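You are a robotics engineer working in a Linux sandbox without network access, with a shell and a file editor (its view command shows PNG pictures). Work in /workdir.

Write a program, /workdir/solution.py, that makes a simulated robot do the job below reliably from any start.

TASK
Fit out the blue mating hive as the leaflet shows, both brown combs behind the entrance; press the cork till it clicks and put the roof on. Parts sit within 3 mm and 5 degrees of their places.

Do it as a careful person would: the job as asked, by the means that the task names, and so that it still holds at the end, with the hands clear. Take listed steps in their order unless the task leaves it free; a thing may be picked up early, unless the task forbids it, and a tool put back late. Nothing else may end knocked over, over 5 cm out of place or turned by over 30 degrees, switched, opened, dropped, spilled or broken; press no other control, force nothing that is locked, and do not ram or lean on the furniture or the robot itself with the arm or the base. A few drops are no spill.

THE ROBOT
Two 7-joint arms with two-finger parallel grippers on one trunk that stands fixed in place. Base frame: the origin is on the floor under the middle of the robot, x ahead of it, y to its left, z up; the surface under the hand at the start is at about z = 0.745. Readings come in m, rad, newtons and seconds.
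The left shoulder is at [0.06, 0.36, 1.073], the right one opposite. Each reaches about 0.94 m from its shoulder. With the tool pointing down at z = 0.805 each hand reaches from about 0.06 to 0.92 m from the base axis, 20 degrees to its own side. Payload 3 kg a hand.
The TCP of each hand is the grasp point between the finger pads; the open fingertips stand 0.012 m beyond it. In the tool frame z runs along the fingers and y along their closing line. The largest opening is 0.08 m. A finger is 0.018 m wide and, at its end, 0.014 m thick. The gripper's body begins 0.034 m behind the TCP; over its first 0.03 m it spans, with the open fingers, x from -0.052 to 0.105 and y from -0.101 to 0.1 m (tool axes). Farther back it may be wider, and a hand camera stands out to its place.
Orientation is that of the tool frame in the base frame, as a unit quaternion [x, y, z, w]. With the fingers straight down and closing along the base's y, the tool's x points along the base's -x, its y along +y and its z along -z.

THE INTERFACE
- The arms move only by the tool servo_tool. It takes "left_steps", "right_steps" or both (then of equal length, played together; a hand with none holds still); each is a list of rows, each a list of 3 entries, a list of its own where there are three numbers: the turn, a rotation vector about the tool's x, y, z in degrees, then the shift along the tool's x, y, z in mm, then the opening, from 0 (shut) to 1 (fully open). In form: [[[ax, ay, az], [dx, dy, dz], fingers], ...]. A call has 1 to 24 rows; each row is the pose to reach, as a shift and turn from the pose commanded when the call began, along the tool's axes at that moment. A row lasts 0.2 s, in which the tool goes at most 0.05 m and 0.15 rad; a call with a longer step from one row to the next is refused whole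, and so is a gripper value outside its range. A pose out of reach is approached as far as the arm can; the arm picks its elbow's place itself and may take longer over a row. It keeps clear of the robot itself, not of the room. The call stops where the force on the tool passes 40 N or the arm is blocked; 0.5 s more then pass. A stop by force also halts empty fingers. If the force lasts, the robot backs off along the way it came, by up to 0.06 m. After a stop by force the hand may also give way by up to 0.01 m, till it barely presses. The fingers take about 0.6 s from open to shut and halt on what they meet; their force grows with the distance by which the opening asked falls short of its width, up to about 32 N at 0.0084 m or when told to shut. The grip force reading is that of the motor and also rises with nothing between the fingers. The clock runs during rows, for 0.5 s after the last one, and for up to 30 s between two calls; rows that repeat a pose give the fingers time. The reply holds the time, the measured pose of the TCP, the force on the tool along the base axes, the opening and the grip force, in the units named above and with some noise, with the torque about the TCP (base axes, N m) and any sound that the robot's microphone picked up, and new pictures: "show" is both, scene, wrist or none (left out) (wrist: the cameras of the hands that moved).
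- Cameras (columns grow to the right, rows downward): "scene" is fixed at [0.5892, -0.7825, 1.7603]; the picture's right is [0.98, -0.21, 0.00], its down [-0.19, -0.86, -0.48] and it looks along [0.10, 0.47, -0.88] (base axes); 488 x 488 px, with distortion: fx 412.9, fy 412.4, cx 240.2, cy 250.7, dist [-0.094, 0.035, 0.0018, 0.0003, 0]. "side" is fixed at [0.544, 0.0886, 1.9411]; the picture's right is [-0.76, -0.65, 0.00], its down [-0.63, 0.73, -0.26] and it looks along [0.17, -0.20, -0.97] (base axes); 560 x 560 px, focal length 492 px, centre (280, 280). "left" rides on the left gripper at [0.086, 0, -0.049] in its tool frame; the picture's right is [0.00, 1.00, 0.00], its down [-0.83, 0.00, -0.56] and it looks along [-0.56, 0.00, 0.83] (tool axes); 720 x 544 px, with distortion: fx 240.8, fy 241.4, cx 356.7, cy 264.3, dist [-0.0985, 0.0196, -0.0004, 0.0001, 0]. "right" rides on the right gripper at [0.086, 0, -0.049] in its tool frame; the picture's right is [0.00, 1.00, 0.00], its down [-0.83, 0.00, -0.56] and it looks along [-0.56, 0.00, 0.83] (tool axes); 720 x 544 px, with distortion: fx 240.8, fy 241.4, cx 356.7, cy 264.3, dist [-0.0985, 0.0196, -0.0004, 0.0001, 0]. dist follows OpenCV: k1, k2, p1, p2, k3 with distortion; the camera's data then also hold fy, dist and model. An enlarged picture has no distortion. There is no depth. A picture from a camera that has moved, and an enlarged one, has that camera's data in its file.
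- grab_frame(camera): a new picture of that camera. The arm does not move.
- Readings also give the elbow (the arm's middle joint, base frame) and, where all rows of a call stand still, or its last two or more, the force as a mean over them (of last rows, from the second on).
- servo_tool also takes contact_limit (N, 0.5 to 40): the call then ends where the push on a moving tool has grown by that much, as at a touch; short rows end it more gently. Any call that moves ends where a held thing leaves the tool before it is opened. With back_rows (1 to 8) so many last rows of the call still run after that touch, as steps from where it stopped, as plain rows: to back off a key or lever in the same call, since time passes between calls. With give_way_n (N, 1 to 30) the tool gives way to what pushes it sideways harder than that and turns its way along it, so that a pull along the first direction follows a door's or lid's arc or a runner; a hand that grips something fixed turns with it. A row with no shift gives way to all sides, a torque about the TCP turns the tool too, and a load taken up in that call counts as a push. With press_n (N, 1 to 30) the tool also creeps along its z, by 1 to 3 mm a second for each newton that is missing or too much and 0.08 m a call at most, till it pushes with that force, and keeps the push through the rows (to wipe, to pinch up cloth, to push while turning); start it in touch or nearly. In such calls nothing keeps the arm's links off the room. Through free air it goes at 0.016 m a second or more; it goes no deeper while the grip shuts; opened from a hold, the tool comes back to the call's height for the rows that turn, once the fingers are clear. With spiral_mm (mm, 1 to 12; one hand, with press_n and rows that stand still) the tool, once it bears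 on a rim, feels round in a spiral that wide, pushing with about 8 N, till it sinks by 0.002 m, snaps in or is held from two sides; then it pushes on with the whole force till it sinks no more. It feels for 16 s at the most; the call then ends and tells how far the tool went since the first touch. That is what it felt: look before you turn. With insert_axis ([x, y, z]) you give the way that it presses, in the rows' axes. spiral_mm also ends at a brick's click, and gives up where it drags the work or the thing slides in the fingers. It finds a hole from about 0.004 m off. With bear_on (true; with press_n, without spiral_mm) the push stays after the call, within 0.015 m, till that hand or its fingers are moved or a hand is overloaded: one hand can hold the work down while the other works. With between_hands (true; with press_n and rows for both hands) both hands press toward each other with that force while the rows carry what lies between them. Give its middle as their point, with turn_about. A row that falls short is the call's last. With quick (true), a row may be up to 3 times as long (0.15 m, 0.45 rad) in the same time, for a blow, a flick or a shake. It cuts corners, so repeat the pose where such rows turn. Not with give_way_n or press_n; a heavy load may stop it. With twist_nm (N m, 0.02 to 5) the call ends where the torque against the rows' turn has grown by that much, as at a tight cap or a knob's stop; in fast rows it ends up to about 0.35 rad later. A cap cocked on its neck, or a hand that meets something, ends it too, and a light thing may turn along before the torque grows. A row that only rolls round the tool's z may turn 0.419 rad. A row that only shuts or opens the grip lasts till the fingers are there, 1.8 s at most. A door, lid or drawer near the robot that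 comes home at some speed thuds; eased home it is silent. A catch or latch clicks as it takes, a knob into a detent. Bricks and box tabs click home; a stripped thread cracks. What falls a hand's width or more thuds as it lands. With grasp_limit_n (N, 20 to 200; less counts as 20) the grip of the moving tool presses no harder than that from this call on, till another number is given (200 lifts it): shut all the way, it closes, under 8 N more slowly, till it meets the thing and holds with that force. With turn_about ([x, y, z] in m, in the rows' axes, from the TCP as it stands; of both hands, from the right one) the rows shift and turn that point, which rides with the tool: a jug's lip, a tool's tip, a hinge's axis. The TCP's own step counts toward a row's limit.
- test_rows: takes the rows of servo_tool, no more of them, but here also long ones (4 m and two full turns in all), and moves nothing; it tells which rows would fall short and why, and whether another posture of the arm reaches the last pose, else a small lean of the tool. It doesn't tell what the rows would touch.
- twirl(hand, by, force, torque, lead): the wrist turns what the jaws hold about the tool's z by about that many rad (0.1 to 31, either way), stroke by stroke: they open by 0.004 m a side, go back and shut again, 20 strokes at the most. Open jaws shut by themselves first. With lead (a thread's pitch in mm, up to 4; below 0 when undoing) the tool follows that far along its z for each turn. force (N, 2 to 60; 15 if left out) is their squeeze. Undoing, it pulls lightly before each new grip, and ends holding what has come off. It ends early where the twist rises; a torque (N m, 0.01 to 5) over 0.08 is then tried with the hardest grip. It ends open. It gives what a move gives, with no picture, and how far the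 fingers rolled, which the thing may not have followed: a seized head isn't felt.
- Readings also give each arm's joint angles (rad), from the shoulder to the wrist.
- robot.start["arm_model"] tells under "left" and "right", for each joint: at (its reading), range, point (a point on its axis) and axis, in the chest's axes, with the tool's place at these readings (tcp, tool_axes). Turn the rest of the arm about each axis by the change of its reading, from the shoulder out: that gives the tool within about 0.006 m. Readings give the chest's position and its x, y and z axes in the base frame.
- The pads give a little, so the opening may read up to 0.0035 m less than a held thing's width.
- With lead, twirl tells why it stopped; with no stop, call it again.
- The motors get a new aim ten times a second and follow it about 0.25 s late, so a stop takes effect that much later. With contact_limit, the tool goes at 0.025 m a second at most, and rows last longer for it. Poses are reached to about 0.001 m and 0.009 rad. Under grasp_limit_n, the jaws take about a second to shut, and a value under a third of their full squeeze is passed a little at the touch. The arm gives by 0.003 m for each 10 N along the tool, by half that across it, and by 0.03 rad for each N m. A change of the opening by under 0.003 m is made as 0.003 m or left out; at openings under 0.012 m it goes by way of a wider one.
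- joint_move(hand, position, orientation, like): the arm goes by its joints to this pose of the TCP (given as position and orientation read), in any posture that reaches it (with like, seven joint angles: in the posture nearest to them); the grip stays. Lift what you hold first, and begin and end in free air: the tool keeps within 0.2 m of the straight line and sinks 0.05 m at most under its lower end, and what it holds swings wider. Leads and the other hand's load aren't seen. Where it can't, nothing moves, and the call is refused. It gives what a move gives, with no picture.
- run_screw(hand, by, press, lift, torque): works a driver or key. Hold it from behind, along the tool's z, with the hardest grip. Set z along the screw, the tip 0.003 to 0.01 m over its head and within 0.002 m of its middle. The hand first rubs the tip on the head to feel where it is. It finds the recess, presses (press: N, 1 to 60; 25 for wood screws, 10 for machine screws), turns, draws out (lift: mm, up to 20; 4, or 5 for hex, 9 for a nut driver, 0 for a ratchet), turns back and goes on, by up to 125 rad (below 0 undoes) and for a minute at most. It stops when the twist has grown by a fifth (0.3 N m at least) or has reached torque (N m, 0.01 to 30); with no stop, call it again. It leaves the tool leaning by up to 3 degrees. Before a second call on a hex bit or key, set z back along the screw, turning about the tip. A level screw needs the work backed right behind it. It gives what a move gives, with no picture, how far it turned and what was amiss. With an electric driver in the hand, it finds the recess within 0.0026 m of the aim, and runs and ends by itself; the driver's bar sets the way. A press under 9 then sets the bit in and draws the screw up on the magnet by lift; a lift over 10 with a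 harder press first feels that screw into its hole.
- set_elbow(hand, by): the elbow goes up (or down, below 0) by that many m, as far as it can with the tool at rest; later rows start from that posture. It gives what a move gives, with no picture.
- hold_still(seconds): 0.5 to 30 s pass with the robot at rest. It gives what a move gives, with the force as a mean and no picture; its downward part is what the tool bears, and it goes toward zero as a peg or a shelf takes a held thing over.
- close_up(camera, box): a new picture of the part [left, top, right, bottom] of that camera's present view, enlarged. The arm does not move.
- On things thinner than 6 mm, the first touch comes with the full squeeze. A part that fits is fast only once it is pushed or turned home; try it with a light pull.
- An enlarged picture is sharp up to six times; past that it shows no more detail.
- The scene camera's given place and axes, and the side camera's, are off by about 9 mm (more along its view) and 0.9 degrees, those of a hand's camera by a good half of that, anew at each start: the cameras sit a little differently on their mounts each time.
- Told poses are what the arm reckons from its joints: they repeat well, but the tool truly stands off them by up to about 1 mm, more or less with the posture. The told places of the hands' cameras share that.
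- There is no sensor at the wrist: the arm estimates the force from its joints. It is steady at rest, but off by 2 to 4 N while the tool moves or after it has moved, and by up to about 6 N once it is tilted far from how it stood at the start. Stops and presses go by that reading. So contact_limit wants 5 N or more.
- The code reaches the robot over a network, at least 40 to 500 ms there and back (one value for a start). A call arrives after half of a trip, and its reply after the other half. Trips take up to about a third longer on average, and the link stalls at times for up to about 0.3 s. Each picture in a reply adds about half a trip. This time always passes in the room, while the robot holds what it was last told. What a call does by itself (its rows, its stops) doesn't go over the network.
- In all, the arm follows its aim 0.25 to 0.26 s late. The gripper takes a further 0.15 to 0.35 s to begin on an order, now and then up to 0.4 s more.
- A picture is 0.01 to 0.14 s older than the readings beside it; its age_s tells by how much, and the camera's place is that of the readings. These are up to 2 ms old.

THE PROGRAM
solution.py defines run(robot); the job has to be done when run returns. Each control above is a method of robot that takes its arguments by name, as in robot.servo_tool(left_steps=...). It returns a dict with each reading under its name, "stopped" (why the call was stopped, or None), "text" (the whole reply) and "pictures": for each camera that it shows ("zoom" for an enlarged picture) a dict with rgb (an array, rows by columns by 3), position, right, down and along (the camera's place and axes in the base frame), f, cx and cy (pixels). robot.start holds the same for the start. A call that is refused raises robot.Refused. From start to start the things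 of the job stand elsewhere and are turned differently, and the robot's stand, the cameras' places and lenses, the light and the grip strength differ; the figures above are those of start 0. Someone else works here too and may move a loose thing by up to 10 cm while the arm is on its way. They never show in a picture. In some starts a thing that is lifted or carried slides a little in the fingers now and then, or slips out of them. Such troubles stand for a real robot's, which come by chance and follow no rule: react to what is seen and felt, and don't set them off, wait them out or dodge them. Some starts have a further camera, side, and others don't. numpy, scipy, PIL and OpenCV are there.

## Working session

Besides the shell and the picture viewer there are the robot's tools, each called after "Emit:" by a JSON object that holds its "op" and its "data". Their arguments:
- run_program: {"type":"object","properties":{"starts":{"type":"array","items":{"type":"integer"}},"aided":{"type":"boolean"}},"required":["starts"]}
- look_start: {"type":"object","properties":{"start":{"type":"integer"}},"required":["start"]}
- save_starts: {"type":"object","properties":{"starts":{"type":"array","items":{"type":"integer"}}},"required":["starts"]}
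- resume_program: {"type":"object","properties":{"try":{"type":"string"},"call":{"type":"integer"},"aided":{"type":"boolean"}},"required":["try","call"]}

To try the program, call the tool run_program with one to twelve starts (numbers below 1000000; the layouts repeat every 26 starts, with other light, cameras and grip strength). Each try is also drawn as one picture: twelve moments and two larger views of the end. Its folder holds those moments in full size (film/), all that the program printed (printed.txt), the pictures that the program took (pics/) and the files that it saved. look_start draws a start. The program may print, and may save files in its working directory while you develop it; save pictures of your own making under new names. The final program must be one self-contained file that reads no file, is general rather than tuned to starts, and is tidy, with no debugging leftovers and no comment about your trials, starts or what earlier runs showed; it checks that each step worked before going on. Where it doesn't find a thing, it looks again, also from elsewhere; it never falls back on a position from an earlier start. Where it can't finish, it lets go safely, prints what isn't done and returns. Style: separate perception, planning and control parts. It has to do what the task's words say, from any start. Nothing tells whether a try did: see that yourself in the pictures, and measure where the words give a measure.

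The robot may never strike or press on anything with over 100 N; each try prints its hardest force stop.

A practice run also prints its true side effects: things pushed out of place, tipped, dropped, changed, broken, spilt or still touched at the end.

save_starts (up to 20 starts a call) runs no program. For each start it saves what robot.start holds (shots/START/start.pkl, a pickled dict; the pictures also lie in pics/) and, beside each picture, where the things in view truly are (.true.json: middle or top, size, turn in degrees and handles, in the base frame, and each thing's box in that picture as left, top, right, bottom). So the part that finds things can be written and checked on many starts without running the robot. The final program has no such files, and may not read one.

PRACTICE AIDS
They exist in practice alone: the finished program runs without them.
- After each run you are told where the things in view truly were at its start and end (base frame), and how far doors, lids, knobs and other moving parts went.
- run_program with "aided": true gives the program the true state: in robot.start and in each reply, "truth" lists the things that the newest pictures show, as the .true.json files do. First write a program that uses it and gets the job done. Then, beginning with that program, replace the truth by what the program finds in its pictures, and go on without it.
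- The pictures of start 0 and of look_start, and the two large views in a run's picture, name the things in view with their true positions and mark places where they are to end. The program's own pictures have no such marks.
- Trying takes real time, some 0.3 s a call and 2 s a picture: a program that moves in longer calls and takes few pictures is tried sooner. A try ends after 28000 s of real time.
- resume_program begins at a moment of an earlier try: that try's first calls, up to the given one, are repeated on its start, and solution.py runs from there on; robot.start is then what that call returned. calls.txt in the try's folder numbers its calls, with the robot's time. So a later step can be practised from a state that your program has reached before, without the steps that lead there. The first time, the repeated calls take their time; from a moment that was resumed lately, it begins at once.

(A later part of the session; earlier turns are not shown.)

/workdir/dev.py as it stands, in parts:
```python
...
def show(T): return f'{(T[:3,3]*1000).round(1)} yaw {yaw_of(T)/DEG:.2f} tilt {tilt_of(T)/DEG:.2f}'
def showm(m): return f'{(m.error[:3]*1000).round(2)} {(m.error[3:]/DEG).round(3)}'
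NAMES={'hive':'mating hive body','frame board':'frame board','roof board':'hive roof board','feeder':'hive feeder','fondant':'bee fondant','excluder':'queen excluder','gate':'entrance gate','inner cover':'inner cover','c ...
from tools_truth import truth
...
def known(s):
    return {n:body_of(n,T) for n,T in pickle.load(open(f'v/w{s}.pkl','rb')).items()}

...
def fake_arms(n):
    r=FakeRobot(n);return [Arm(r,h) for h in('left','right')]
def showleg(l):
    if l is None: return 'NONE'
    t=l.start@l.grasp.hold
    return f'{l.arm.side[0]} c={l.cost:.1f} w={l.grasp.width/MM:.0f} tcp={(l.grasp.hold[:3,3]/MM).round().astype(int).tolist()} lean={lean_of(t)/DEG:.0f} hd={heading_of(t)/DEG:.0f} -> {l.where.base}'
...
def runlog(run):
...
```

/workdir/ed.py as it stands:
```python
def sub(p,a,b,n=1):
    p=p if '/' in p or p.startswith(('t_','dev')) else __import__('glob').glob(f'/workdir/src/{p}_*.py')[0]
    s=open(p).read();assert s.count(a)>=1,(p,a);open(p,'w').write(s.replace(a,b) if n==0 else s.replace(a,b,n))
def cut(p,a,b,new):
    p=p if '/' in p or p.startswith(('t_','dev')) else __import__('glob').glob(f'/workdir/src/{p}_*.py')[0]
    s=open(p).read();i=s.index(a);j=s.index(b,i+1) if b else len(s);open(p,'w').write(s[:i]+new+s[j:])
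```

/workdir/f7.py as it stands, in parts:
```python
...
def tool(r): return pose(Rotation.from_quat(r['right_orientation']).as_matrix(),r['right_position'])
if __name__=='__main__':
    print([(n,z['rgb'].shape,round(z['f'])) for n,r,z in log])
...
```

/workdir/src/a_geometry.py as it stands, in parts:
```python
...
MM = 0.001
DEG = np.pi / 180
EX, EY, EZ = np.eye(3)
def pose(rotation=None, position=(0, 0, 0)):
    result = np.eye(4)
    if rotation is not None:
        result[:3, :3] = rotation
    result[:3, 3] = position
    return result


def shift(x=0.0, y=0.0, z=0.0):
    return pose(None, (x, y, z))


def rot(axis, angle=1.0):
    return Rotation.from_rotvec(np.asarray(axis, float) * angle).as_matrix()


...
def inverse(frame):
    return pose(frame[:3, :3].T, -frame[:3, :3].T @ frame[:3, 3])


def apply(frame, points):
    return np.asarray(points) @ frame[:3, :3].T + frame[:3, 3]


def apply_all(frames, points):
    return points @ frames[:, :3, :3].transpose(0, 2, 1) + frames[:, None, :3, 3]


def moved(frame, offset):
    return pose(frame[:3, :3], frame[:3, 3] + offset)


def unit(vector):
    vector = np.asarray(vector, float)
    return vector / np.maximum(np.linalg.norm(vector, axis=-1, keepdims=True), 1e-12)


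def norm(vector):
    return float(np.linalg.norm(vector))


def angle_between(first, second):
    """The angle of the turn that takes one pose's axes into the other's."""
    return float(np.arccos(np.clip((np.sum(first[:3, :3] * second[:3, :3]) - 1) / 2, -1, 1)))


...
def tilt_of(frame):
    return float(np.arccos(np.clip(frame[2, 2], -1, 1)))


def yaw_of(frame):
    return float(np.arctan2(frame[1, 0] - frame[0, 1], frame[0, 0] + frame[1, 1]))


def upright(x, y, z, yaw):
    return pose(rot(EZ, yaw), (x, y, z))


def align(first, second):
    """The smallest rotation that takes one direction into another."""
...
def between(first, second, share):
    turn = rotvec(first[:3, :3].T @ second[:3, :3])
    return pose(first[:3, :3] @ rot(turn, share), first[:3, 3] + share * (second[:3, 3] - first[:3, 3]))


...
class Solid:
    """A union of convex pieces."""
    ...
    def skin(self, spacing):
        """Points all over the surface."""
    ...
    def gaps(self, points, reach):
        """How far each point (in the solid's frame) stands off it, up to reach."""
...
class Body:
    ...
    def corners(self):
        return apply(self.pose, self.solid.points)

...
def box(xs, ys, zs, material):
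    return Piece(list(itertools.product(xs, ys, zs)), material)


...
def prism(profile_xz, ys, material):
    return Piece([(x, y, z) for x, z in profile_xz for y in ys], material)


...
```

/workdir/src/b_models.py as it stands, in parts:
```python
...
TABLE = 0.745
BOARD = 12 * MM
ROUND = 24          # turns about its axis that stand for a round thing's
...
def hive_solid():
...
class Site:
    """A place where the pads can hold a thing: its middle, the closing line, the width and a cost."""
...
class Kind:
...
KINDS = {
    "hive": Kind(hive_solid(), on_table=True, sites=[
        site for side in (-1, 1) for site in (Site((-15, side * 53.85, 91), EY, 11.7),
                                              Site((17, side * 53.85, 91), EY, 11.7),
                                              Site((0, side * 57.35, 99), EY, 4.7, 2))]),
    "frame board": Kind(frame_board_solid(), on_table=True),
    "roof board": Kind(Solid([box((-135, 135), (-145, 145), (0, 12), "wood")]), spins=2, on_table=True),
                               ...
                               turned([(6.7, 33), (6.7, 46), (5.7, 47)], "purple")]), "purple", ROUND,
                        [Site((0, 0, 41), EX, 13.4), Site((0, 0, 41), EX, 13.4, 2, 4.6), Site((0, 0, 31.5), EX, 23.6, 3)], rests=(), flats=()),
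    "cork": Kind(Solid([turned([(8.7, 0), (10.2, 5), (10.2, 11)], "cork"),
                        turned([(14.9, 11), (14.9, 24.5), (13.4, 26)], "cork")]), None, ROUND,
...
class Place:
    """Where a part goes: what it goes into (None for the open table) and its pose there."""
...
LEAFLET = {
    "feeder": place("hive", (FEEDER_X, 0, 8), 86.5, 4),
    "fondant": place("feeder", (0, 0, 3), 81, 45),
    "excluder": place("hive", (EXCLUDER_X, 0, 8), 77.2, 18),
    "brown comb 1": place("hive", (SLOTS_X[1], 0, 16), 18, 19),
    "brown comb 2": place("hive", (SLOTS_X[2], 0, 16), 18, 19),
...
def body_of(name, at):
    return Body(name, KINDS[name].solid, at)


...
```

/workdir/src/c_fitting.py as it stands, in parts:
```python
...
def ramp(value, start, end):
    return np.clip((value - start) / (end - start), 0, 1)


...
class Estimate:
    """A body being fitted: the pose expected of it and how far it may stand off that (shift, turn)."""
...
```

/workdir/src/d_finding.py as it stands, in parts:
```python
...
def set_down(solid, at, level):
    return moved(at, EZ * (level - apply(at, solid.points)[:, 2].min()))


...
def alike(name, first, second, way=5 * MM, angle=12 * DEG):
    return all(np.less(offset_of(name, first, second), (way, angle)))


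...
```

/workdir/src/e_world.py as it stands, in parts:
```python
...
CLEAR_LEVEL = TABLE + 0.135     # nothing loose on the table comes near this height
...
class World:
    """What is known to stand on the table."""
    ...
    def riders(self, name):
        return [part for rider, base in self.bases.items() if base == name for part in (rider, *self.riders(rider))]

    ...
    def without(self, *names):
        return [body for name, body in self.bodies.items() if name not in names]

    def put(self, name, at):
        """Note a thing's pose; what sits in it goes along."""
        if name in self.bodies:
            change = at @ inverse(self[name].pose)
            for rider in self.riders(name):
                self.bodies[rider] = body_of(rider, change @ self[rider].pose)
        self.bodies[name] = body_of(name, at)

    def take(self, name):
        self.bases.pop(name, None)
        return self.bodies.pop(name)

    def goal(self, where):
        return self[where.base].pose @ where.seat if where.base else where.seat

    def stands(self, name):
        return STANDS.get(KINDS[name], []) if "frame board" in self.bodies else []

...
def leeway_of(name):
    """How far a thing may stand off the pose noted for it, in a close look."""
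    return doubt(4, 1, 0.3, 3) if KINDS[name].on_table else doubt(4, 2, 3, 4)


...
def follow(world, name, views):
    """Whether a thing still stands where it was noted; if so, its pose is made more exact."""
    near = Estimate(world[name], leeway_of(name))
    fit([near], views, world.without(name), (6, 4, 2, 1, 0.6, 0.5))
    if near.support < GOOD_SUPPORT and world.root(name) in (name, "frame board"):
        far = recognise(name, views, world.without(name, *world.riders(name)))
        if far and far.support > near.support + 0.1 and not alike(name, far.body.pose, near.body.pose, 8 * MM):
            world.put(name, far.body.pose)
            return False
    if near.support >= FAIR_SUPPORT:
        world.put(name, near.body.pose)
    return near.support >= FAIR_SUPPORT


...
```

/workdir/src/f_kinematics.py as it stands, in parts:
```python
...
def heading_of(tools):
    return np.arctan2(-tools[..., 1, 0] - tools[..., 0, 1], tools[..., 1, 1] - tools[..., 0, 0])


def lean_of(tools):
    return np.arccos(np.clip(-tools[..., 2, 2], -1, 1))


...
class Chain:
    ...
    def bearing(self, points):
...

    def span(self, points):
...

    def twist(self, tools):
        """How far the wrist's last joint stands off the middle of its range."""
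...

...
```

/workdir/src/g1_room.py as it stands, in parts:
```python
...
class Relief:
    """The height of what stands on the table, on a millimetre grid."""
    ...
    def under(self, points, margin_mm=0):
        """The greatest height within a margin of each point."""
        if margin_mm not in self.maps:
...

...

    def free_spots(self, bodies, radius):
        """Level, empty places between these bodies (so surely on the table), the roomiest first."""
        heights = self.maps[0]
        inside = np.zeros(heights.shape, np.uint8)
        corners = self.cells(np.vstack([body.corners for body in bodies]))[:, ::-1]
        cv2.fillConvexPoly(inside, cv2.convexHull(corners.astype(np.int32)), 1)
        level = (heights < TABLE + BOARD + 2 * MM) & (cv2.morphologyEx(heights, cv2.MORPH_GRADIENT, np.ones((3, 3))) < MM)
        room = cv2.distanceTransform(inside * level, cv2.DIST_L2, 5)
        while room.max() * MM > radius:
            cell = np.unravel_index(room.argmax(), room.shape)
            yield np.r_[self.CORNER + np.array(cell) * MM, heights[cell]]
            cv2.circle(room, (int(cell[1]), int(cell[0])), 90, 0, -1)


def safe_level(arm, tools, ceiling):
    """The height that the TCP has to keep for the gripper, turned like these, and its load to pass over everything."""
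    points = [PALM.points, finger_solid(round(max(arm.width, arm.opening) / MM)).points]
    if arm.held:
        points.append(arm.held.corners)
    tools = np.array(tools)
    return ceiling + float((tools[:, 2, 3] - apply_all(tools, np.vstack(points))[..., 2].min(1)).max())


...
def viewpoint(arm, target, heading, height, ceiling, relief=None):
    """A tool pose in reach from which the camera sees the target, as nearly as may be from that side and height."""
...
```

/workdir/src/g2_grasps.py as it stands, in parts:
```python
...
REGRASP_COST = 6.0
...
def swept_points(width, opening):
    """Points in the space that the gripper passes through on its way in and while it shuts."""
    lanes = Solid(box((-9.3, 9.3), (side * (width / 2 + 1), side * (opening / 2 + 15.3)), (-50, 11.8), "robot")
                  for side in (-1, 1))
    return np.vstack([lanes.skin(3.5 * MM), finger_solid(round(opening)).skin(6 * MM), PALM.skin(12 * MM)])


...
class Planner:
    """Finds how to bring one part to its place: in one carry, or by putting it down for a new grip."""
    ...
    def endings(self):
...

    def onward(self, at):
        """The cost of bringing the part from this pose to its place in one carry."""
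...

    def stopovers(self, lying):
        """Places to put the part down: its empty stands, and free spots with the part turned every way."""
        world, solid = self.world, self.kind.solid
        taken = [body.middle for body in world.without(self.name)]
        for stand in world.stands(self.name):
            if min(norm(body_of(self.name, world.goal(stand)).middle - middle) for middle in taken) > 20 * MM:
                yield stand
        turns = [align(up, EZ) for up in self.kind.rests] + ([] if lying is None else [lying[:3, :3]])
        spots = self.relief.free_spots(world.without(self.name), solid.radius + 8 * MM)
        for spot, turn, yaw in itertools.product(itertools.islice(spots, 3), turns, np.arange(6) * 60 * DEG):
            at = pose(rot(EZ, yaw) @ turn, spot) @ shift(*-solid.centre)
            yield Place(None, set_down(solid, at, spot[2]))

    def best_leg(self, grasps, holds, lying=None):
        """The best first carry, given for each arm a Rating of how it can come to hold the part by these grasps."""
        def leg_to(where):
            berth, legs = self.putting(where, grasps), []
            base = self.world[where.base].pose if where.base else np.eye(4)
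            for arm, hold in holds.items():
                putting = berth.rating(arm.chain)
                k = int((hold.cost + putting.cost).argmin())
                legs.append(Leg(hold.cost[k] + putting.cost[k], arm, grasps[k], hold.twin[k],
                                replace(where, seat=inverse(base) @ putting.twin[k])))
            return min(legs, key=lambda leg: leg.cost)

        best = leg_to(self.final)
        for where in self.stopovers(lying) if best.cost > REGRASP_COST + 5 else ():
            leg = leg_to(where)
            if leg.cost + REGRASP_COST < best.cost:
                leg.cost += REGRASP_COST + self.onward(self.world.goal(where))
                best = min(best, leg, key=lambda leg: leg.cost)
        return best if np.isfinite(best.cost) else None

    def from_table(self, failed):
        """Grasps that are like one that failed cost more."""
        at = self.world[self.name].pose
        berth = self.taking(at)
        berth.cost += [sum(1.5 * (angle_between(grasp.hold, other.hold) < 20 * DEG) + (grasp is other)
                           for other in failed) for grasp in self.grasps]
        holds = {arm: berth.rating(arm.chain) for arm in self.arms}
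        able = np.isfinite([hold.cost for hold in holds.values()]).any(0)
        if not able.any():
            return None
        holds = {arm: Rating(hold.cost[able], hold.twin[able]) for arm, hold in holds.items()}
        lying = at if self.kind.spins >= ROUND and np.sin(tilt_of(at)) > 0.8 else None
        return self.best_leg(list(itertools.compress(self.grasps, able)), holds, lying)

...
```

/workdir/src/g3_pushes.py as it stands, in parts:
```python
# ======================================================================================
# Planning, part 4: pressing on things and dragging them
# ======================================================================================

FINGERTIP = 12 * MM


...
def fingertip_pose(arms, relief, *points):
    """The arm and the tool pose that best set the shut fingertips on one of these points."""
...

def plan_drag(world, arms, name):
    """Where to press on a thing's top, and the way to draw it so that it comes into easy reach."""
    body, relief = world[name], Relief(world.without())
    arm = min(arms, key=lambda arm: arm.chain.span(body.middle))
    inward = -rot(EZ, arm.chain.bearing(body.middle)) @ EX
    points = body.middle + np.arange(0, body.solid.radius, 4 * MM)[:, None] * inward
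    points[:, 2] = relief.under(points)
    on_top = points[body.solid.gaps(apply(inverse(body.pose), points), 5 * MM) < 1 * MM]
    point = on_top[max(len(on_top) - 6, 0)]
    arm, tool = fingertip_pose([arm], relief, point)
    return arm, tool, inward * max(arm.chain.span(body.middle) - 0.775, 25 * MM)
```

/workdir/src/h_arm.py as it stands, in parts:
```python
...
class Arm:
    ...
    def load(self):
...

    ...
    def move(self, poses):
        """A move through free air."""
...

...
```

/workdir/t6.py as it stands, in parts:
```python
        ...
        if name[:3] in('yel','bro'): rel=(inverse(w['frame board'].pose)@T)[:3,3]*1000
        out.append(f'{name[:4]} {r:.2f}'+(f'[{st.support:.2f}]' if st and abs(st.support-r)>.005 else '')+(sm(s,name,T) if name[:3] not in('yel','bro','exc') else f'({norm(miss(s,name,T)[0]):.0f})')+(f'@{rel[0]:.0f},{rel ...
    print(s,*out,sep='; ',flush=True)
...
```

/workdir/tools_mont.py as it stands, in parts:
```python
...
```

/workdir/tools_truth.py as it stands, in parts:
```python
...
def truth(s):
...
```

View /workdir/v/m.png

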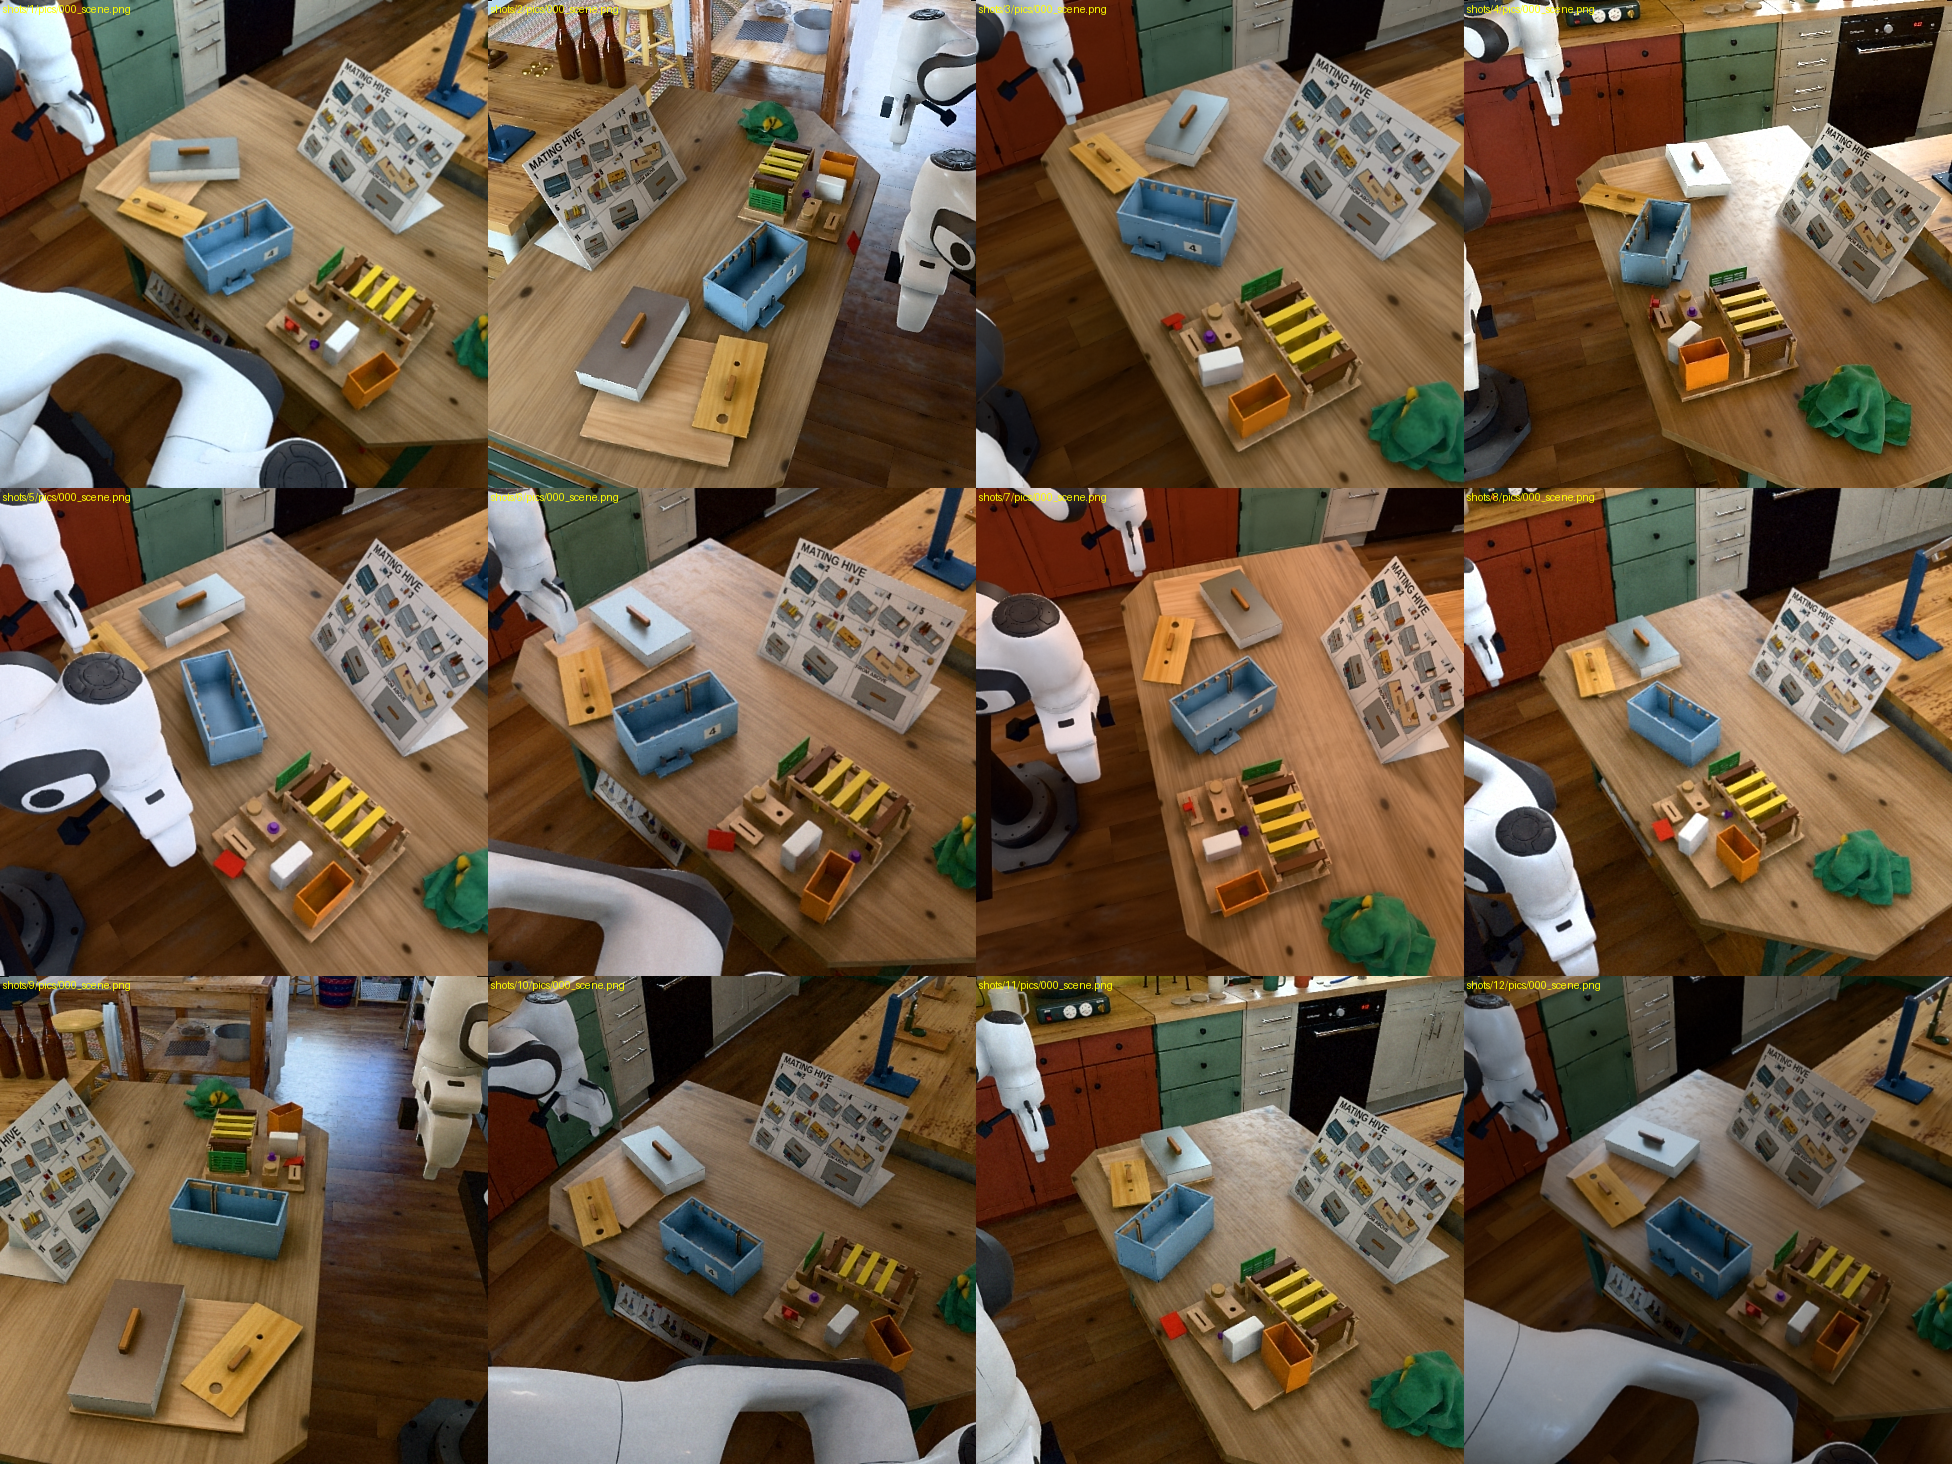

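```bash
cd /workdir; cat > s5.py <<'E'
from dev import *
V,ms=runlog('012');arms=fake_arms(12);a=arms[0]
print(a.chain.low,a.chain.high,a.chain.at,a.chain.middle_twist/DEG,arms[1].chain.low,arms[1].chain.high,arms[1].chain.middle_twist/DEG)
for n in sorted(V):
    if 180<n<225: t=V[n].tool;print(n,V[n].side,t[:3,3],round(heading_of(t)/DEG),round(lean_of(t)/DEG))
t=viewpoint(a,np.r_[.74,.05,TABLE],70*DEG,.36,CLEAR_LEVEL);print(t[:3,3],heading_of(t)/DEG,a.chain.twist(t)/DEG)
s=pickle.load(open(glob.glob('runs/012*/snaps.pkl')[0],'rb'))
for k,v in s.items(): print(k,v['n'],*[np.array(x['reply'][h+'_joint angles']).round(2) for x,h in zip(v['arms'],('left','right'))])
E
python3 s5.py
```

```text
[-2.762 -1.628 -2.762  0.205 -2.762 -0.476 -3.548] [2.762 1.628 2.762 2.937 2.762 3.024 1.977] [ 0.39  -0.164  0.094  2.149  0.016  1.156  0.476] -44.266899789669104 [-2.762 -1.628 -2.762  0.205 -2.762 -0.476 -3.548] [2.762 1.628 2.762 2.937 2.762 3.024 1.977] 44.75558603366083
181 right [ 0.654 -0.066  0.891] 69 0
183 left [0.792 0.279 1.056] 0 1
186 left [0.683 0.049 1.057] 0 1
189 right [ 0.682 -0.15   1.056] 0 1
191 right [ 0.792 -0.399  1.056] 0 1
193 right [ 0.682 -0.6    1.057] 0 1
195 left [0.813 0.236 1.057] 50 1
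198 left [0.793 0.279 1.056] 0 1
200 left [0.682 0.049 1.057] 0 1
203 right [ 0.681 -0.15   1.056] 0 1
205 right [ 0.792 -0.4    1.056] 0 1
207 right [ 0.682 -0.6    1.056] 0 1
209 left [0.716 0.169 0.917] -61 1
211 left [0.72  0.186 0.917] 29 1
221 left [0.69  0.176 0.911] -60 1
223 left [0.695 0.193 0.911] 29 1
[ 0.72  -0.004  1.057] 70.0 143.14846369435153
feeder 24 [ 0.82  0.78 -0.3   1.19  0.23  1.21  0.97] [-1.28 -0.64  0.66  2.55  0.41  1.15 -0.89]
fondant 41 [ 2.26 -0.84 -1.87  2.13 -0.14  0.4  -1.15] [-0.47  0.73  0.82  1.71 -0.62  0.99  0.61]
excluder 55 [ 2.26 -0.84 -1.87  2.13 -0.14  0.4  -1.15] [-0.56  0.65  0.86  1.78 -0.61  0.96  0.59]
brown comb 1 72 [ 2.26 -0.84 -1.87  2.13 -0.14  0.4  -1.15] [-0.53  0.58  0.82  1.94 -0.81  0.65  0.8 ]
brown comb 2 91 [ 1.91 -0.91 -1.78  2.16 -0.18  0.6  -1.31] [-0.26  0.76  0.82  1.65 -0.66  1.01  0.81]
yellow frame 1 108 [ 1.91 -0.91 -1.78  2.16 -0.18  0.6  -1.31] [-0.34  0.63  0.79  1.84 -0.86  0.71  0.95]
yellow frame 2 125 [ 1.91 -0.91 -1.78  2.16 -0.18  0.6  -1.31] [-0.2   0.7   0.77  1.72 -0.86  0.79  1.  ]
yellow frame 3 142 [ 1.91 -0.91 -1.78  2.16 -0.18  0.6  -1.31] [-0.41  0.61  0.8   1.89 -0.86  0.68  0.92]
gate 159 [ 1.91 -0.91 -1.78  2.16 -0.18  0.6  -1.31] [-0.47  0.58  0.8   1.93 -0.83  0.65  0.86]
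inner cover 181 [ 1.91 -0.91 -1.78  2.16 -0.18  0.6  -1.31] [-0.4   0.94  1.07  1.7  -0.92  1.1  -0.23]
cell holder 231 [ 2.22 -1.27 -1.68  1.96 -1.32  1.36 -0.05] [-1.14  0.58  0.98  1.58 -0.49  1.25 -0.08]
```

```bash
cd /workdir; cat > s5.py <<'E'
from dev import *
for s in range(13):
    T=truth(s);print(s,*[f"{n[:4]} {np.array(t['centre']).round(3).tolist()} y{t['yaw']:.0f} t{t['tilt']};" for n in('hive','gate','cell holder','feeder','roof','inner cover') for t in T if t['name']==NAMES[n]])
E
python3 s5.py; ls runs/009_start{6,11,12}
```

```text
0 hive [0.718, -0.041, 0.795] y115 t0; gate [0.594, -0.309, 0.751] y-9 t66; cell [0.658, -0.39, 0.78] y-64 t0; feed [0.663, -0.651, 0.77] y127 t90; roof [0.87, 0.27, 0.788] y-90 t0; inne [0.72, 0.27, 0.767] y-90 t0;
1 hive [0.699, -0.235, 0.795] y-14 t0; gate [0.613, -0.462, 0.782] y-90 t4; cell [0.638, -0.518, 0.766] y-45 t74; feed [0.625, -0.663, 0.799] y76 t0; roof [0.861, 0.108, 0.788] y-43 t0; inne [0.666, 0.03, 0.767] y105 t0;
2 hive [0.726, -0.172, 0.795] y-107 t0; gate [0.56, -0.396, 0.758] y-7 t90; cell [0.706, -0.499, 0.784] y143 t4; feed [0.652, -0.63, 0.799] y-91 t0; roof [0.921, 0.078, 0.786] y90 t5; inne [0.696, 0.098, 0.767] y98 t0;
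3 hive [0.732, -0.141, 0.795] y-47 t0; gate [0.621, -0.345, 0.757] y0 t47; cell [0.658, -0.428, 0.78] y177 t0; feed [0.661, -0.598, 0.799] y-91 t0; roof [0.93, 0.184, 0.788] y39 t0; inne [0.69, 0.178, 0.767] y100 t0;
4 hive [0.693, -0.219, 0.795] y58 t0; gate [0.611, -0.44, 0.783] y67 t3; cell [0.685, -0.49, 0.784] y-90 t0; feed [0.658, -0.645, 0.799] y-90 t0; roof [0.907, 0.128, 0.786] y-92 t7; inne [0.645, 0.062, 0.767] y-40 t0;
5 hive [0.772, -0.145, 0.795] y72 t0; gate [0.569, -0.45, 0.754] y15 t82; cell [0.672, -0.45, 0.784] y-85 t0; feed [0.659, -0.607, 0.799] y-85 t0; roof [0.898, 0.195, 0.788] y1 t0; inne [0.64, 0.194, 0.765] y92 t10;
6 hive [0.753, -0.089, 0.795] y-15 t0; gate [0.632, -0.335, 0.758] y-146 t90; cell [0.76, -0.55, 0.78] y173 t0; feed [0.672, -0.552, 0.799] y-80 t0; roof [0.925, 0.249, 0.788] y-94 t0; inne [0.703, 0.193, 0.767] y-119 t7;
7 hive [0.801, -0.195, 0.795] y21 t0; gate [0.653, -0.429, 0.782] y-87 t4; cell [0.757, -0.492, 0.766] y-161 t74; feed [0.717, -0.637, 0.799] y98 t0; roof [0.932, 0.149, 0.788] y-77 t0; inne [0.703, 0.061, 0.765] y67 t5;
8 hive [0.832, -0.11, 0.795] y107 t0; gate [0.632, -0.392, 0.754] y173 t82; cell [0.777, -0.432, 0.766] y-134 t74; feed [0.73, -0.563, 0.799] y5 t0; roof [0.92, 0.27, 0.788] y-90 t0; inne [0.738, 0.255, 0.767] y75 t0;
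9 hive [0.748, -0.127, 0.795] y-5 t0; gate [0.628, -0.411, 0.762] y-102 t64; cell [0.687, -0.38, 0.784] y-87 t0; feed [0.672, -0.575, 0.799] y138 t0; roof [0.861, 0.237, 0.788] y-87 t0; inne [0.661, 0.218, 0.767] y64 t0;
10 hive [0.727, -0.098, 0.795] y-98 t0; gate [0.663, -0.362, 0.782] y-90 t4; cell [0.735, -0.39, 0.784] y-90 t0; feed [0.705, -0.579, 0.799] y143 t0; roof [0.953, 0.226, 0.785] y-109 t5; inne [0.69, 0.267, 0.766] y-125 t7;
11 hive [0.717, -0.076, 0.795] y-150 t0; gate [0.624, -0.335, 0.75] y-175 t64; cell [0.712, -0.421, 0.766] y31 t74; feed [0.767, -0.54, 0.799] y-1 t0; roof [0.895, 0.253, 0.788] y-94 t0; inne [0.73, 0.205, 0.767] y74 t0;
12 hive [0.698, -0.155, 0.795] y-91 t0; gate [0.649, -0.367, 0.782] y-88 t4; cell [0.722, -0.392, 0.784] y-88 t0; feed [0.701, -0.548, 0.799] y-88 t0; roof [0.925, 0.226, 0.788] y100 t0; inne [0.709, 0.182, 0.767] y79 t7;
runs/009_start11:
film
film.png
pics
printed.txt
solution.py

runs/009_start12:
film
film.png
pics
printed.txt
solution.py

runs/009_start6:
film
film.png
pics
printed.txt
solution.py
```

```bash
cd /workdir; python3 - <<'E'
from ed import *
# ---- models
sub('b',"""    "hive": Kind(hive_solid(), on_table=True, sites=[
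        site for side in (-1, 1) for site in (Site((-15, side * 53.85, 91), EY, 11.7),
                                              Site((17, side * 53.85, 91), EY, 11.7),
                                              Site((0, side * 57.35, 99), EY, 4.7, 2))]),
""","""    "hive": Kind(hive_solid(), on_table=True, rests=(), sites=[
        site for side in (-1, 1) for site in (*(Site((x, side * 53.85, 91), EY, 11.7) for x in (-79, -15, 17)),
                                              Site((side * 115.25, 0, 89), EX, 7.5, 1),
                                              Site((0, side * 57.35, 99), EY, 4.7, 2))]),
""")
sub('b',"""                        [Site((0, 0, 41), EX, 13.4), Site((0, 0, 41), EX, 13.4, 2, 4.6), Site((0, 0, 31.5), EX, 23.6, 3)], rests=(), flats=()),
""","""                        [Site((0, 0, 41), EX, 13.4, step=7.5), Site((0, 0, 41), EX, 13.4, 2, 4.6, 7.5),
                         Site((0, 0, 31.5), EX, 23.6, 3)], rests=(rot(EY, 74 * DEG) @ EZ,), flats=()),
""")
# ---- geometry of the lanes
cut('g2',"    lanes = Solid(box(","    return np.vstack([lanes",'''    profile = [(x * half, z) for half, z in ((9.3, -50), (9.3, 9), (6.5, 11.8)) for x in (-1, 1)]
    lanes = Solid(prism(profile, (side * (width / 2 + 1), side * (opening / 2 + 15.3)), "robot") for side in (-1, 1))
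''')
cut('g1',"    def free_spots(self","def safe_level",'''    def room(self, points, height):
        """How far each point lies from anything that is higher than this."""
        clear = (self.maps[0] <= TABLE + height).astype(np.uint8)
        cells = self.cells(points)
        return cv2.distanceTransform(clear, cv2.DIST_L2, 5)[cells[..., 0], cells[..., 1]] * MM


def table_spots(bodies, spacing):
    """Points of a grid that lie between these bodies, and so surely on the table."""
    hull = ConvexHull(np.vstack([body.corners[:, :2] for body in bodies]))
    grid = np.array(list(itertools.product(*map(np.arange, hull.min_bound, hull.max_bound, [spacing] * 2))))
    inside = grid[(grid @ hull.equations[:, :2].T + hull.equations[:, 2]).max(1) < -10 * MM]
    return np.column_stack([inside, np.full(len(inside), TABLE)])


def poses_at(turn, spots):
    poses = np.tile(turn, (len(spots), 1, 1))
    poses[:, :3, 3] += spots
    return poses


def remoteness(arms, points):
    """A cost for points that grows toward the end of these arms' reach."""
    return sum(ramp(arm.chain.span(points), 0.68, 0.88) for arm in arms)


''')
cut('g2',"    def stopovers(self","    def best_leg",'''    def stopovers(self):
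        """Places to put the part down: its empty stands, and the roomiest level spot for each way to turn it."""
        world, solid = self.world, self.kind.solid
        taken = [body.middle for body in world.without(self.name)]
        for stand in world.stands(self.name):
            if min(norm(body_of(self.name, world.goal(stand)).middle - middle) for middle in taken) > 20 * MM:
                yield stand
        spots = table_spots(world.without(self.name), 15 * MM)
        spots[:, 2] = self.relief.under(spots)
        spots = spots[spots[:, 2] < TABLE + BOARD + 2 * MM]
        costs = remoteness(self.arms, spots) - self.relief.room(spots, 2 * BOARD) / (40 * MM)
        for up, yaw in itertools.product(self.kind.rests, np.arange(0, 360, 45) * DEG):
            poses = poses_at(set_down(solid, pose(rot(EZ, yaw) @ align(up, EZ)) @ shift(*-solid.centre), 0), spots)
            footprints = apply_all(poses, solid.skin(solid.radius / 5))
            level = ((self.relief.under(footprints, 6).max(1) < spots[:, 2] + 1.5 * MM)
                     & (self.relief.under(footprints).min(1) > spots[:, 2] - 1.5 * MM))
            if level.any():
                yield Place(None, poses[level][costs[level].argmin()])

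''')
sub('g2',"def best_leg(self, grasps, holds, lying=None):","def best_leg(self, grasps, holds):")
sub('g2',"self.stopovers(lying)","self.stopovers()")
sub('g2',"""        lying = at if self.kind.spins >= ROUND and np.sin(tilt_of(at)) > 0.8 else None
""","")
sub('g2',"holds, lying)","holds)")
sub('e',"    def take(self, name):",'''    def copy(self):
        twin = World()
        twin.bodies, twin.bases = dict(self.bodies), dict(self.bases)
        return twin

    def take(self, name):''')
sub('e',"""    near = Estimate(world[name], leeway_of(name))
""","""    at = world[name].pose
    expected = upright(*at[:2, 3], TABLE, yaw_of(at)) if KINDS[name].on_table else at
    near = Estimate(body_of(name, expected), leeway_of(name))
""")
sub('g3',"# Planning, part 4: pressing on things and dragging them","# Planning, part 4: pressing on things and moving them along the table")
cut('g3',"def plan_drag(",None,'''def way_into_reach(arms, body):
    """The arm nearest to a thing, and the way toward it that brings the thing into easy reach."""
    arm = min(arms, key=lambda arm: arm.chain.span(body.middle))
    return arm, -rot(EZ, arm.chain.bearing(body.middle)) @ EX * max(arm.chain.span(body.middle) - 0.775, 0)


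def plan_drag(world, arm, name, way):
    """The tool's pose for pressing on a thing's top so that it trails the fingertips along this way."""
    body, relief = world[name], Relief(world.without())
    points = body.middle + np.arange(0, body.solid.radius, 4 * MM)[:, None] * unit(way)
    points[:, 2] = relief.under(points)
    on_top = points[body.solid.gaps(apply(inverse(body.pose), points), 5 * MM) < 1 * MM]
    return fingertip_pose([arm], relief, on_top[max(len(on_top) - 6, 0)])[1]


def trouble_with(world, arms, at):
    """How hard the parts that are still to come would be to fit with the hive at this pose."""
    trial, total = world.copy(), 0.0
    trial.put("hive", at)
    for name, where in LEAFLET.items():
        if name in TELLING_PARTS and name in trial.bodies and trial.bases.get(name) != where.base:
            planner, start = Planner(trial, arms, name, where), trial[name].pose
            if KINDS[name].lid:
                start = moved(start, way_into_reach(arms, trial[name])[1])
            ending = min(costs.min() for costs in planner.endings.values())
            total += min(planner.onward(start), ending + 2 * REGRASP_COST, 50)
        trial.put(name, trial.goal(where))
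        trial.bases[name] = where.base
    return total


def hive_moves(world, arms):
    """For each of some turns, the roomiest pose in reach that the hive can be slid to; the easiest first."""
    hive, others = world["hive"], world.without("hive", *world.riders("hive"))
    drawn = [body.at(moved(body.pose, way_into_reach(arms, body)[1])) for body in others if KINDS[body.name].lid]
    relief, later = Relief(others), Relief(others + drawn)
    rim = hive.solid.skin(6 * MM)
    rim = rim[(rim[:, 2] < 5 * MM) & (np.abs(rim[:, :2]) > (0.11, 0.055)).any(1)] * (1, 1, 0)
    spots, moves = table_spots(world.without(), 15 * MM), []
    for turn in np.array([0, -20, 20, -45, 45, -70, 70, -100, 100]) * DEG:
        poses = poses_at(pose(rot(EZ, yaw_of(hive.pose) + turn)), spots)
        room = later.room(apply_all(poses, rim), 2 * MM).min(1)
        costs = (4 * remoteness(arms, spots) + 3 * ramp(room, 60 * MM, 0) + abs(turn)
                 + 3 * np.linalg.norm(spots - hive.pose[:3, 3], axis=1) + 9 * (room < 8 * MM))
        for k in np.argsort(costs)[:40]:
            path = np.array([between(hive.pose, poses[k], share) for share in np.linspace(0.1, 1, 16)])
            if relief.under(apply_all(path, rim), 2).max() < TABLE + 2 * MM:
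                moves.append((costs[k], poses[k]))
                break
    return [at for _, at in sorted(moves, key=lambda move: move[0])]


def plan_hive_move(world, arms, failed):
    """The leg that slides the hive to where the job is plainly easier, or None."""
    least, best = trouble_with(world, arms, world["hive"].pose) - REGRASP_COST, None
    for at in hive_moves(world, arms)[:6]:
        trouble = trouble_with(world, arms, at) + angle_between(at, world["hive"].pose)
        leg = Planner(world, arms, "hive", Place(None, at)).from_table(failed) if trouble < least else None
        if leg:
            least, best = trouble, leg
    return best
''')
sub('g3',"FINGERTIP = 12 * MM\n",'TELLING_PARTS = ("feeder", "excluder", "yellow frame 1", "gate", "inner cover", "cell holder", "cork", "roof")\n')
E
cat > t8.py <<'E'
from dev import *
import dev
def world_of(s):
    w=World()
    for n,b in known(s).items(): w.put(n,b.pose)
    for n in list(w.bodies):
        if any(alike(n,w[n].pose,w.goal(x),8*MM) for x in w.stands(n)): w.bases[n]='frame board'
    return w
if __name__=='__main__':
  for s in map(int,sys.argv[1:]):
    w=world_of(s);arms=fake_arms(s);t=time.time()
    _tw=trouble_with;L=[]
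    def tw(w,a,at): r=_tw(w,a,at);L.append(f'({at[0,3]:.2f},{at[1,3]:.2f},{yaw_of(at)/DEG:.0f}):{r:.0f}');return r
    dev.trouble_with=tw;l=plan_hive_move(w,arms,[]);dev.trouble_with=_tw
    print(s,'HIVE',*L,showleg(l),l and show(l.where.seat),f'{time.time()-t:.0f}s')
    if l: w.put('hive',l.where.seat)
    for n,pl in LEAFLET.items():
        if n=='roof': w.put(n,moved(w[n].pose,way_into_reach(arms,w[n])[1]))
        for rep in range(3 if n in w.bodies else 0):
            t=time.time();l=Planner(w,arms,n,pl).from_table([])
            if l is None or l.where.base!=pl.base or rep or l.cost>7 or n in('gate','inner cover','roof'):
                print('  ',n,showleg(l),'' if l is None else f'endlean {lean_of(w.goal(l.where)@l.grasp.hold)/DEG:.0f} '+(show(l.where.seat) if not l.where.base else ''),f'{time.time()-t:.1f}s',flush=True)
            if l is None or l.where.base==pl.base:break
            w.put(n,w.goal(l.where))
        w.put(n,w.goal(pl));w.bases[n]=pl.base
E
python3 - <<'E'
import pickle,glob
s=pickle.load(open(glob.glob('/workdir/runs/012*/snaps.pkl')[0],'rb'));p=s['feeder']['poses']
L=pickle.load(open(glob.glob('/workdir/runs/011*/log.pkl')[0],'rb'));w=[l for l in L if l['n']==28][0]['world']
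pickle.dump(w,open('/workdir/v/w12.pkl','wb'))
E
(python3 t8.py 0 1 2 3 4 12 > v/a.txt 2>&1 &) ; python3 t8.py 5 7 8 9 10 > v/b.txt 2>&1; sleep 40; cat v/a.txt v/b.txt
```

```text
0 HIVE (0.71,-0.05,116):34 (0.61,-0.05,116):31 (0.63,-0.02,136):29 (0.61,-0.06,96):30 (0.63,-0.02,161):27 (0.61,-0.05,71):28 (0.61,-0.03,-174):26 l c=0.2 w=12 tcp=[17, 54, 92] lean=0 hd=-64 -> None [613.6 -31.3 745. ] yaw -174.39 tilt 0.00 57s
   gate NONE  0.2s
   inner cover l c=0.6 w=14 tcp=[1, 0, 19] lean=0 hd=-90 -> hive endlean 0  0.2s
   roof l c=4.0 w=16 tcp=[-4, 0, 60] lean=29 hd=-90 -> hive endlean 30  0.3s
1 HIVE (0.70,-0.22,-14):21 (0.59,-0.20,-14):18 (0.59,-0.20,-34):18 (0.59,-0.22,6):19 (0.59,-0.22,-59):18 (0.59,-0.25,31):23 (0.59,-0.25,56):23 NONE None 32s
   gate r c=1.7 w=16 tcp=[0, -15, 49] lean=33 hd=-1 -> hive endlean 30  0.1s
   inner cover r c=0.4 w=14 tcp=[1, 0, 19] lean=2 hd=105 -> hive endlean 0  0.1s
   roof l c=5.9 w=16 tcp=[4, 0, 60] lean=30 hd=-42 -> hive endlean 30  0.2s
2 HIVE (0.74,-0.18,-107):48 (0.58,-0.18,-107):39 (0.58,-0.18,-62):30 (0.58,-0.18,-127):29 (0.58,-0.19,-87):30 (0.60,-0.15,-37):28 (0.58,-0.19,-152):29 r c=0.1 w=12 tcp=[-79, -54, 92] lean=0 hd=73 -> None [ 597.3 -147.9  745. ] yaw -36.72 tilt 0.00 38s
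   gate NONE  0.3s
   inner cover l c=1.6 w=14 tcp=[1, 0, 19] lean=0 hd=-82 -> hive endlean 0  0.2s
   roof l c=4.6 w=16 tcp=[-1, 0, 58] lean=14 hd=-89 -> hive endlean 15  0.2s
3 HIVE (0.74,-0.13,-47):32 (0.63,-0.09,-47):27 (0.63,-0.07,-27):26 (0.63,-0.07,-2):25 (0.63,-0.13,-67):38 (0.63,-0.13,-92):38 (0.63,-0.10,23):25 l c=0.5 w=12 tcp=[-79, 54, 92] lean=15 hd=-47 -> None [625.4 -71.  745. ] yaw -2.38 tilt 0.00 45s
   gate r c=9.6 w=40 tcp=[0, 4, 49] lean=16 hd=90 -> frame board endlean 30  0.4s
   gate r c=1.6 w=16 tcp=[0, -15, 49] lean=30 hd=-1 -> hive endlean 30  0.2s
   inner cover l c=0.6 w=14 tcp=[1, 0, 19] lean=0 hd=-79 -> hive endlean 0  0.1s
   roof l c=2.4 w=16 tcp=[-4, 0, 60] lean=29 hd=-141 -> hive endlean 30  0.2s
4 HIVE (0.68,-0.21,58):27 (0.57,-0.19,58):20 (0.55,-0.12,128):19 (0.57,-0.19,38):20 (0.55,-0.10,-42):18 (0.57,-0.19,78):19 (0.57,-0.15,-12):18 r c=0.1 w=12 tcp=[17, -54, 92] lean=0 hd=58 -> None [ 569.5 -146.5  745. ] yaw -12.03 tilt 0.00 41s
   gate r c=3.4 w=16 tcp=[0, -12, 50] lean=3 hd=157 -> hive endlean 0  0.2s
   inner cover l c=0.4 w=14 tcp=[1, 0, 19] lean=1 hd=-40 -> hive endlean 0  0.2s
   roof l c=5.0 w=16 tcp=[-1, 0, 58] lean=16 hd=-91 -> hive endlean 15  0.2s
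5 HIVE (0.76,-0.14,72):43 (0.57,-0.11,72):26 (0.57,-0.10,92):26 (0.57,-0.11,52):25 (0.57,-0.10,27):25 (0.57,-0.11,117):27 (0.59,-0.07,2):25 r c=0.0 w=12 tcp=[-79, 54, 92] lean=0 hd=72 -> None [ 572.8 -113.   745. ] yaw 52.25 tilt 0.00 51s
   gate NONE  0.4s
   inner cover l c=0.4 w=14 tcp=[1, 0, 19] lean=10 hd=-88 -> hive endlean 0  0.2s
   roof l c=2.7 w=16 tcp=[-4, 0, 60] lean=30 hd=-179 -> hive endlean 30  0.2s
7 HIVE (0.80,-0.18,21):138 (0.64,-0.19,1):29 (0.64,-0.17,-24):28 (0.64,-0.22,21):31 (0.64,-0.22,41):39 (0.64,-0.20,66):42 (0.64,-0.19,-49):29 r c=0.2 w=12 tcp=[-79, -54, 92] lean=0 hd=21 -> None [ 639.7 -172.9  745. ] yaw -23.98 tilt 0.00 32s
   gate r c=1.6 w=16 tcp=[0, -15, 49] lean=32 hd=2 -> hive endlean 30  0.2s
   inner cover r c=1.2 w=14 tcp=[1, 0, 19] lean=5 hd=67 -> hive endlean 0  0.1s
   cell holder NONE  0.2s
   roof l c=4.1 w=16 tcp=[-1, 0, 58] lean=15 hd=-77 -> hive endlean 15  0.2s
8 HIVE (0.82,-0.11,107):175 (0.65,-0.06,107):41 (0.65,-0.03,127):42 (0.65,-0.04,87):41 (0.65,-0.03,152):39 (0.65,-0.04,62):40 (0.65,-0.03,177):39 r c=0.9 w=12 tcp=[17, 54, 92] lean=0 hd=107 -> None [651.4 -25.1 745. ] yaw 176.98 tilt 0.00 33s
   gate NONE  0.3s
   inner cover l c=0.4 w=14 tcp=[1, 0, 19] lean=1 hd=-105 -> hive endlean 0  0.1s
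   cell holder NONE  0.1s
   roof l c=4.2 w=16 tcp=[-4, 0, 60] lean=30 hd=-90 -> hive endlean 30  0.2s
9 HIVE (0.75,-0.12,-5):34 (0.61,-0.04,-5):26 (0.61,-0.04,-25):27 (0.59,-0.06,15):26 (0.59,-0.06,-50):27 (0.59,-0.09,40):26 (0.59,-0.09,65):27 r c=0.2 w=12 tcp=[17, -54, 92] lean=0 hd=-5 -> None [609.2 -42.6 745. ] yaw -4.58 tilt 0.00 45s
   gate NONE  0.1s
   inner cover l c=0.8 w=14 tcp=[1, 0, 19] lean=2 hd=-116 -> hive endlean 0  0.2s
   roof l c=4.3 w=16 tcp=[0, 0, 58] lean=1 hd=-87 -> hive endlean 0  0.2s
10 HIVE (0.74,-0.10,-98):24 (0.61,-0.03,-98):16 (0.61,-0.03,-118):17 (0.61,-0.05,-78):17 (0.61,-0.03,-53):16 (0.61,-0.03,-143):18 (0.61,-0.03,-168):19 r c=0.0 w=12 tcp=[-79, -54, 92] lean=0 hd=82 -> None [614.  -33.8 745. ] yaw -97.57 tilt 0.00 40s
   gate r c=1.9 w=16 tcp=[0, -15, 49] lean=33 hd=-0 -> hive endlean 30  0.2s
   inner cover l c=0.4 w=14 tcp=[1, 0, 19] lean=6 hd=-125 -> hive endlean 0  0.2s
   roof l c=3.7 w=16 tcp=[-4, 0, 60] lean=32 hd=-110 -> hive endlean 30  0.2s
```

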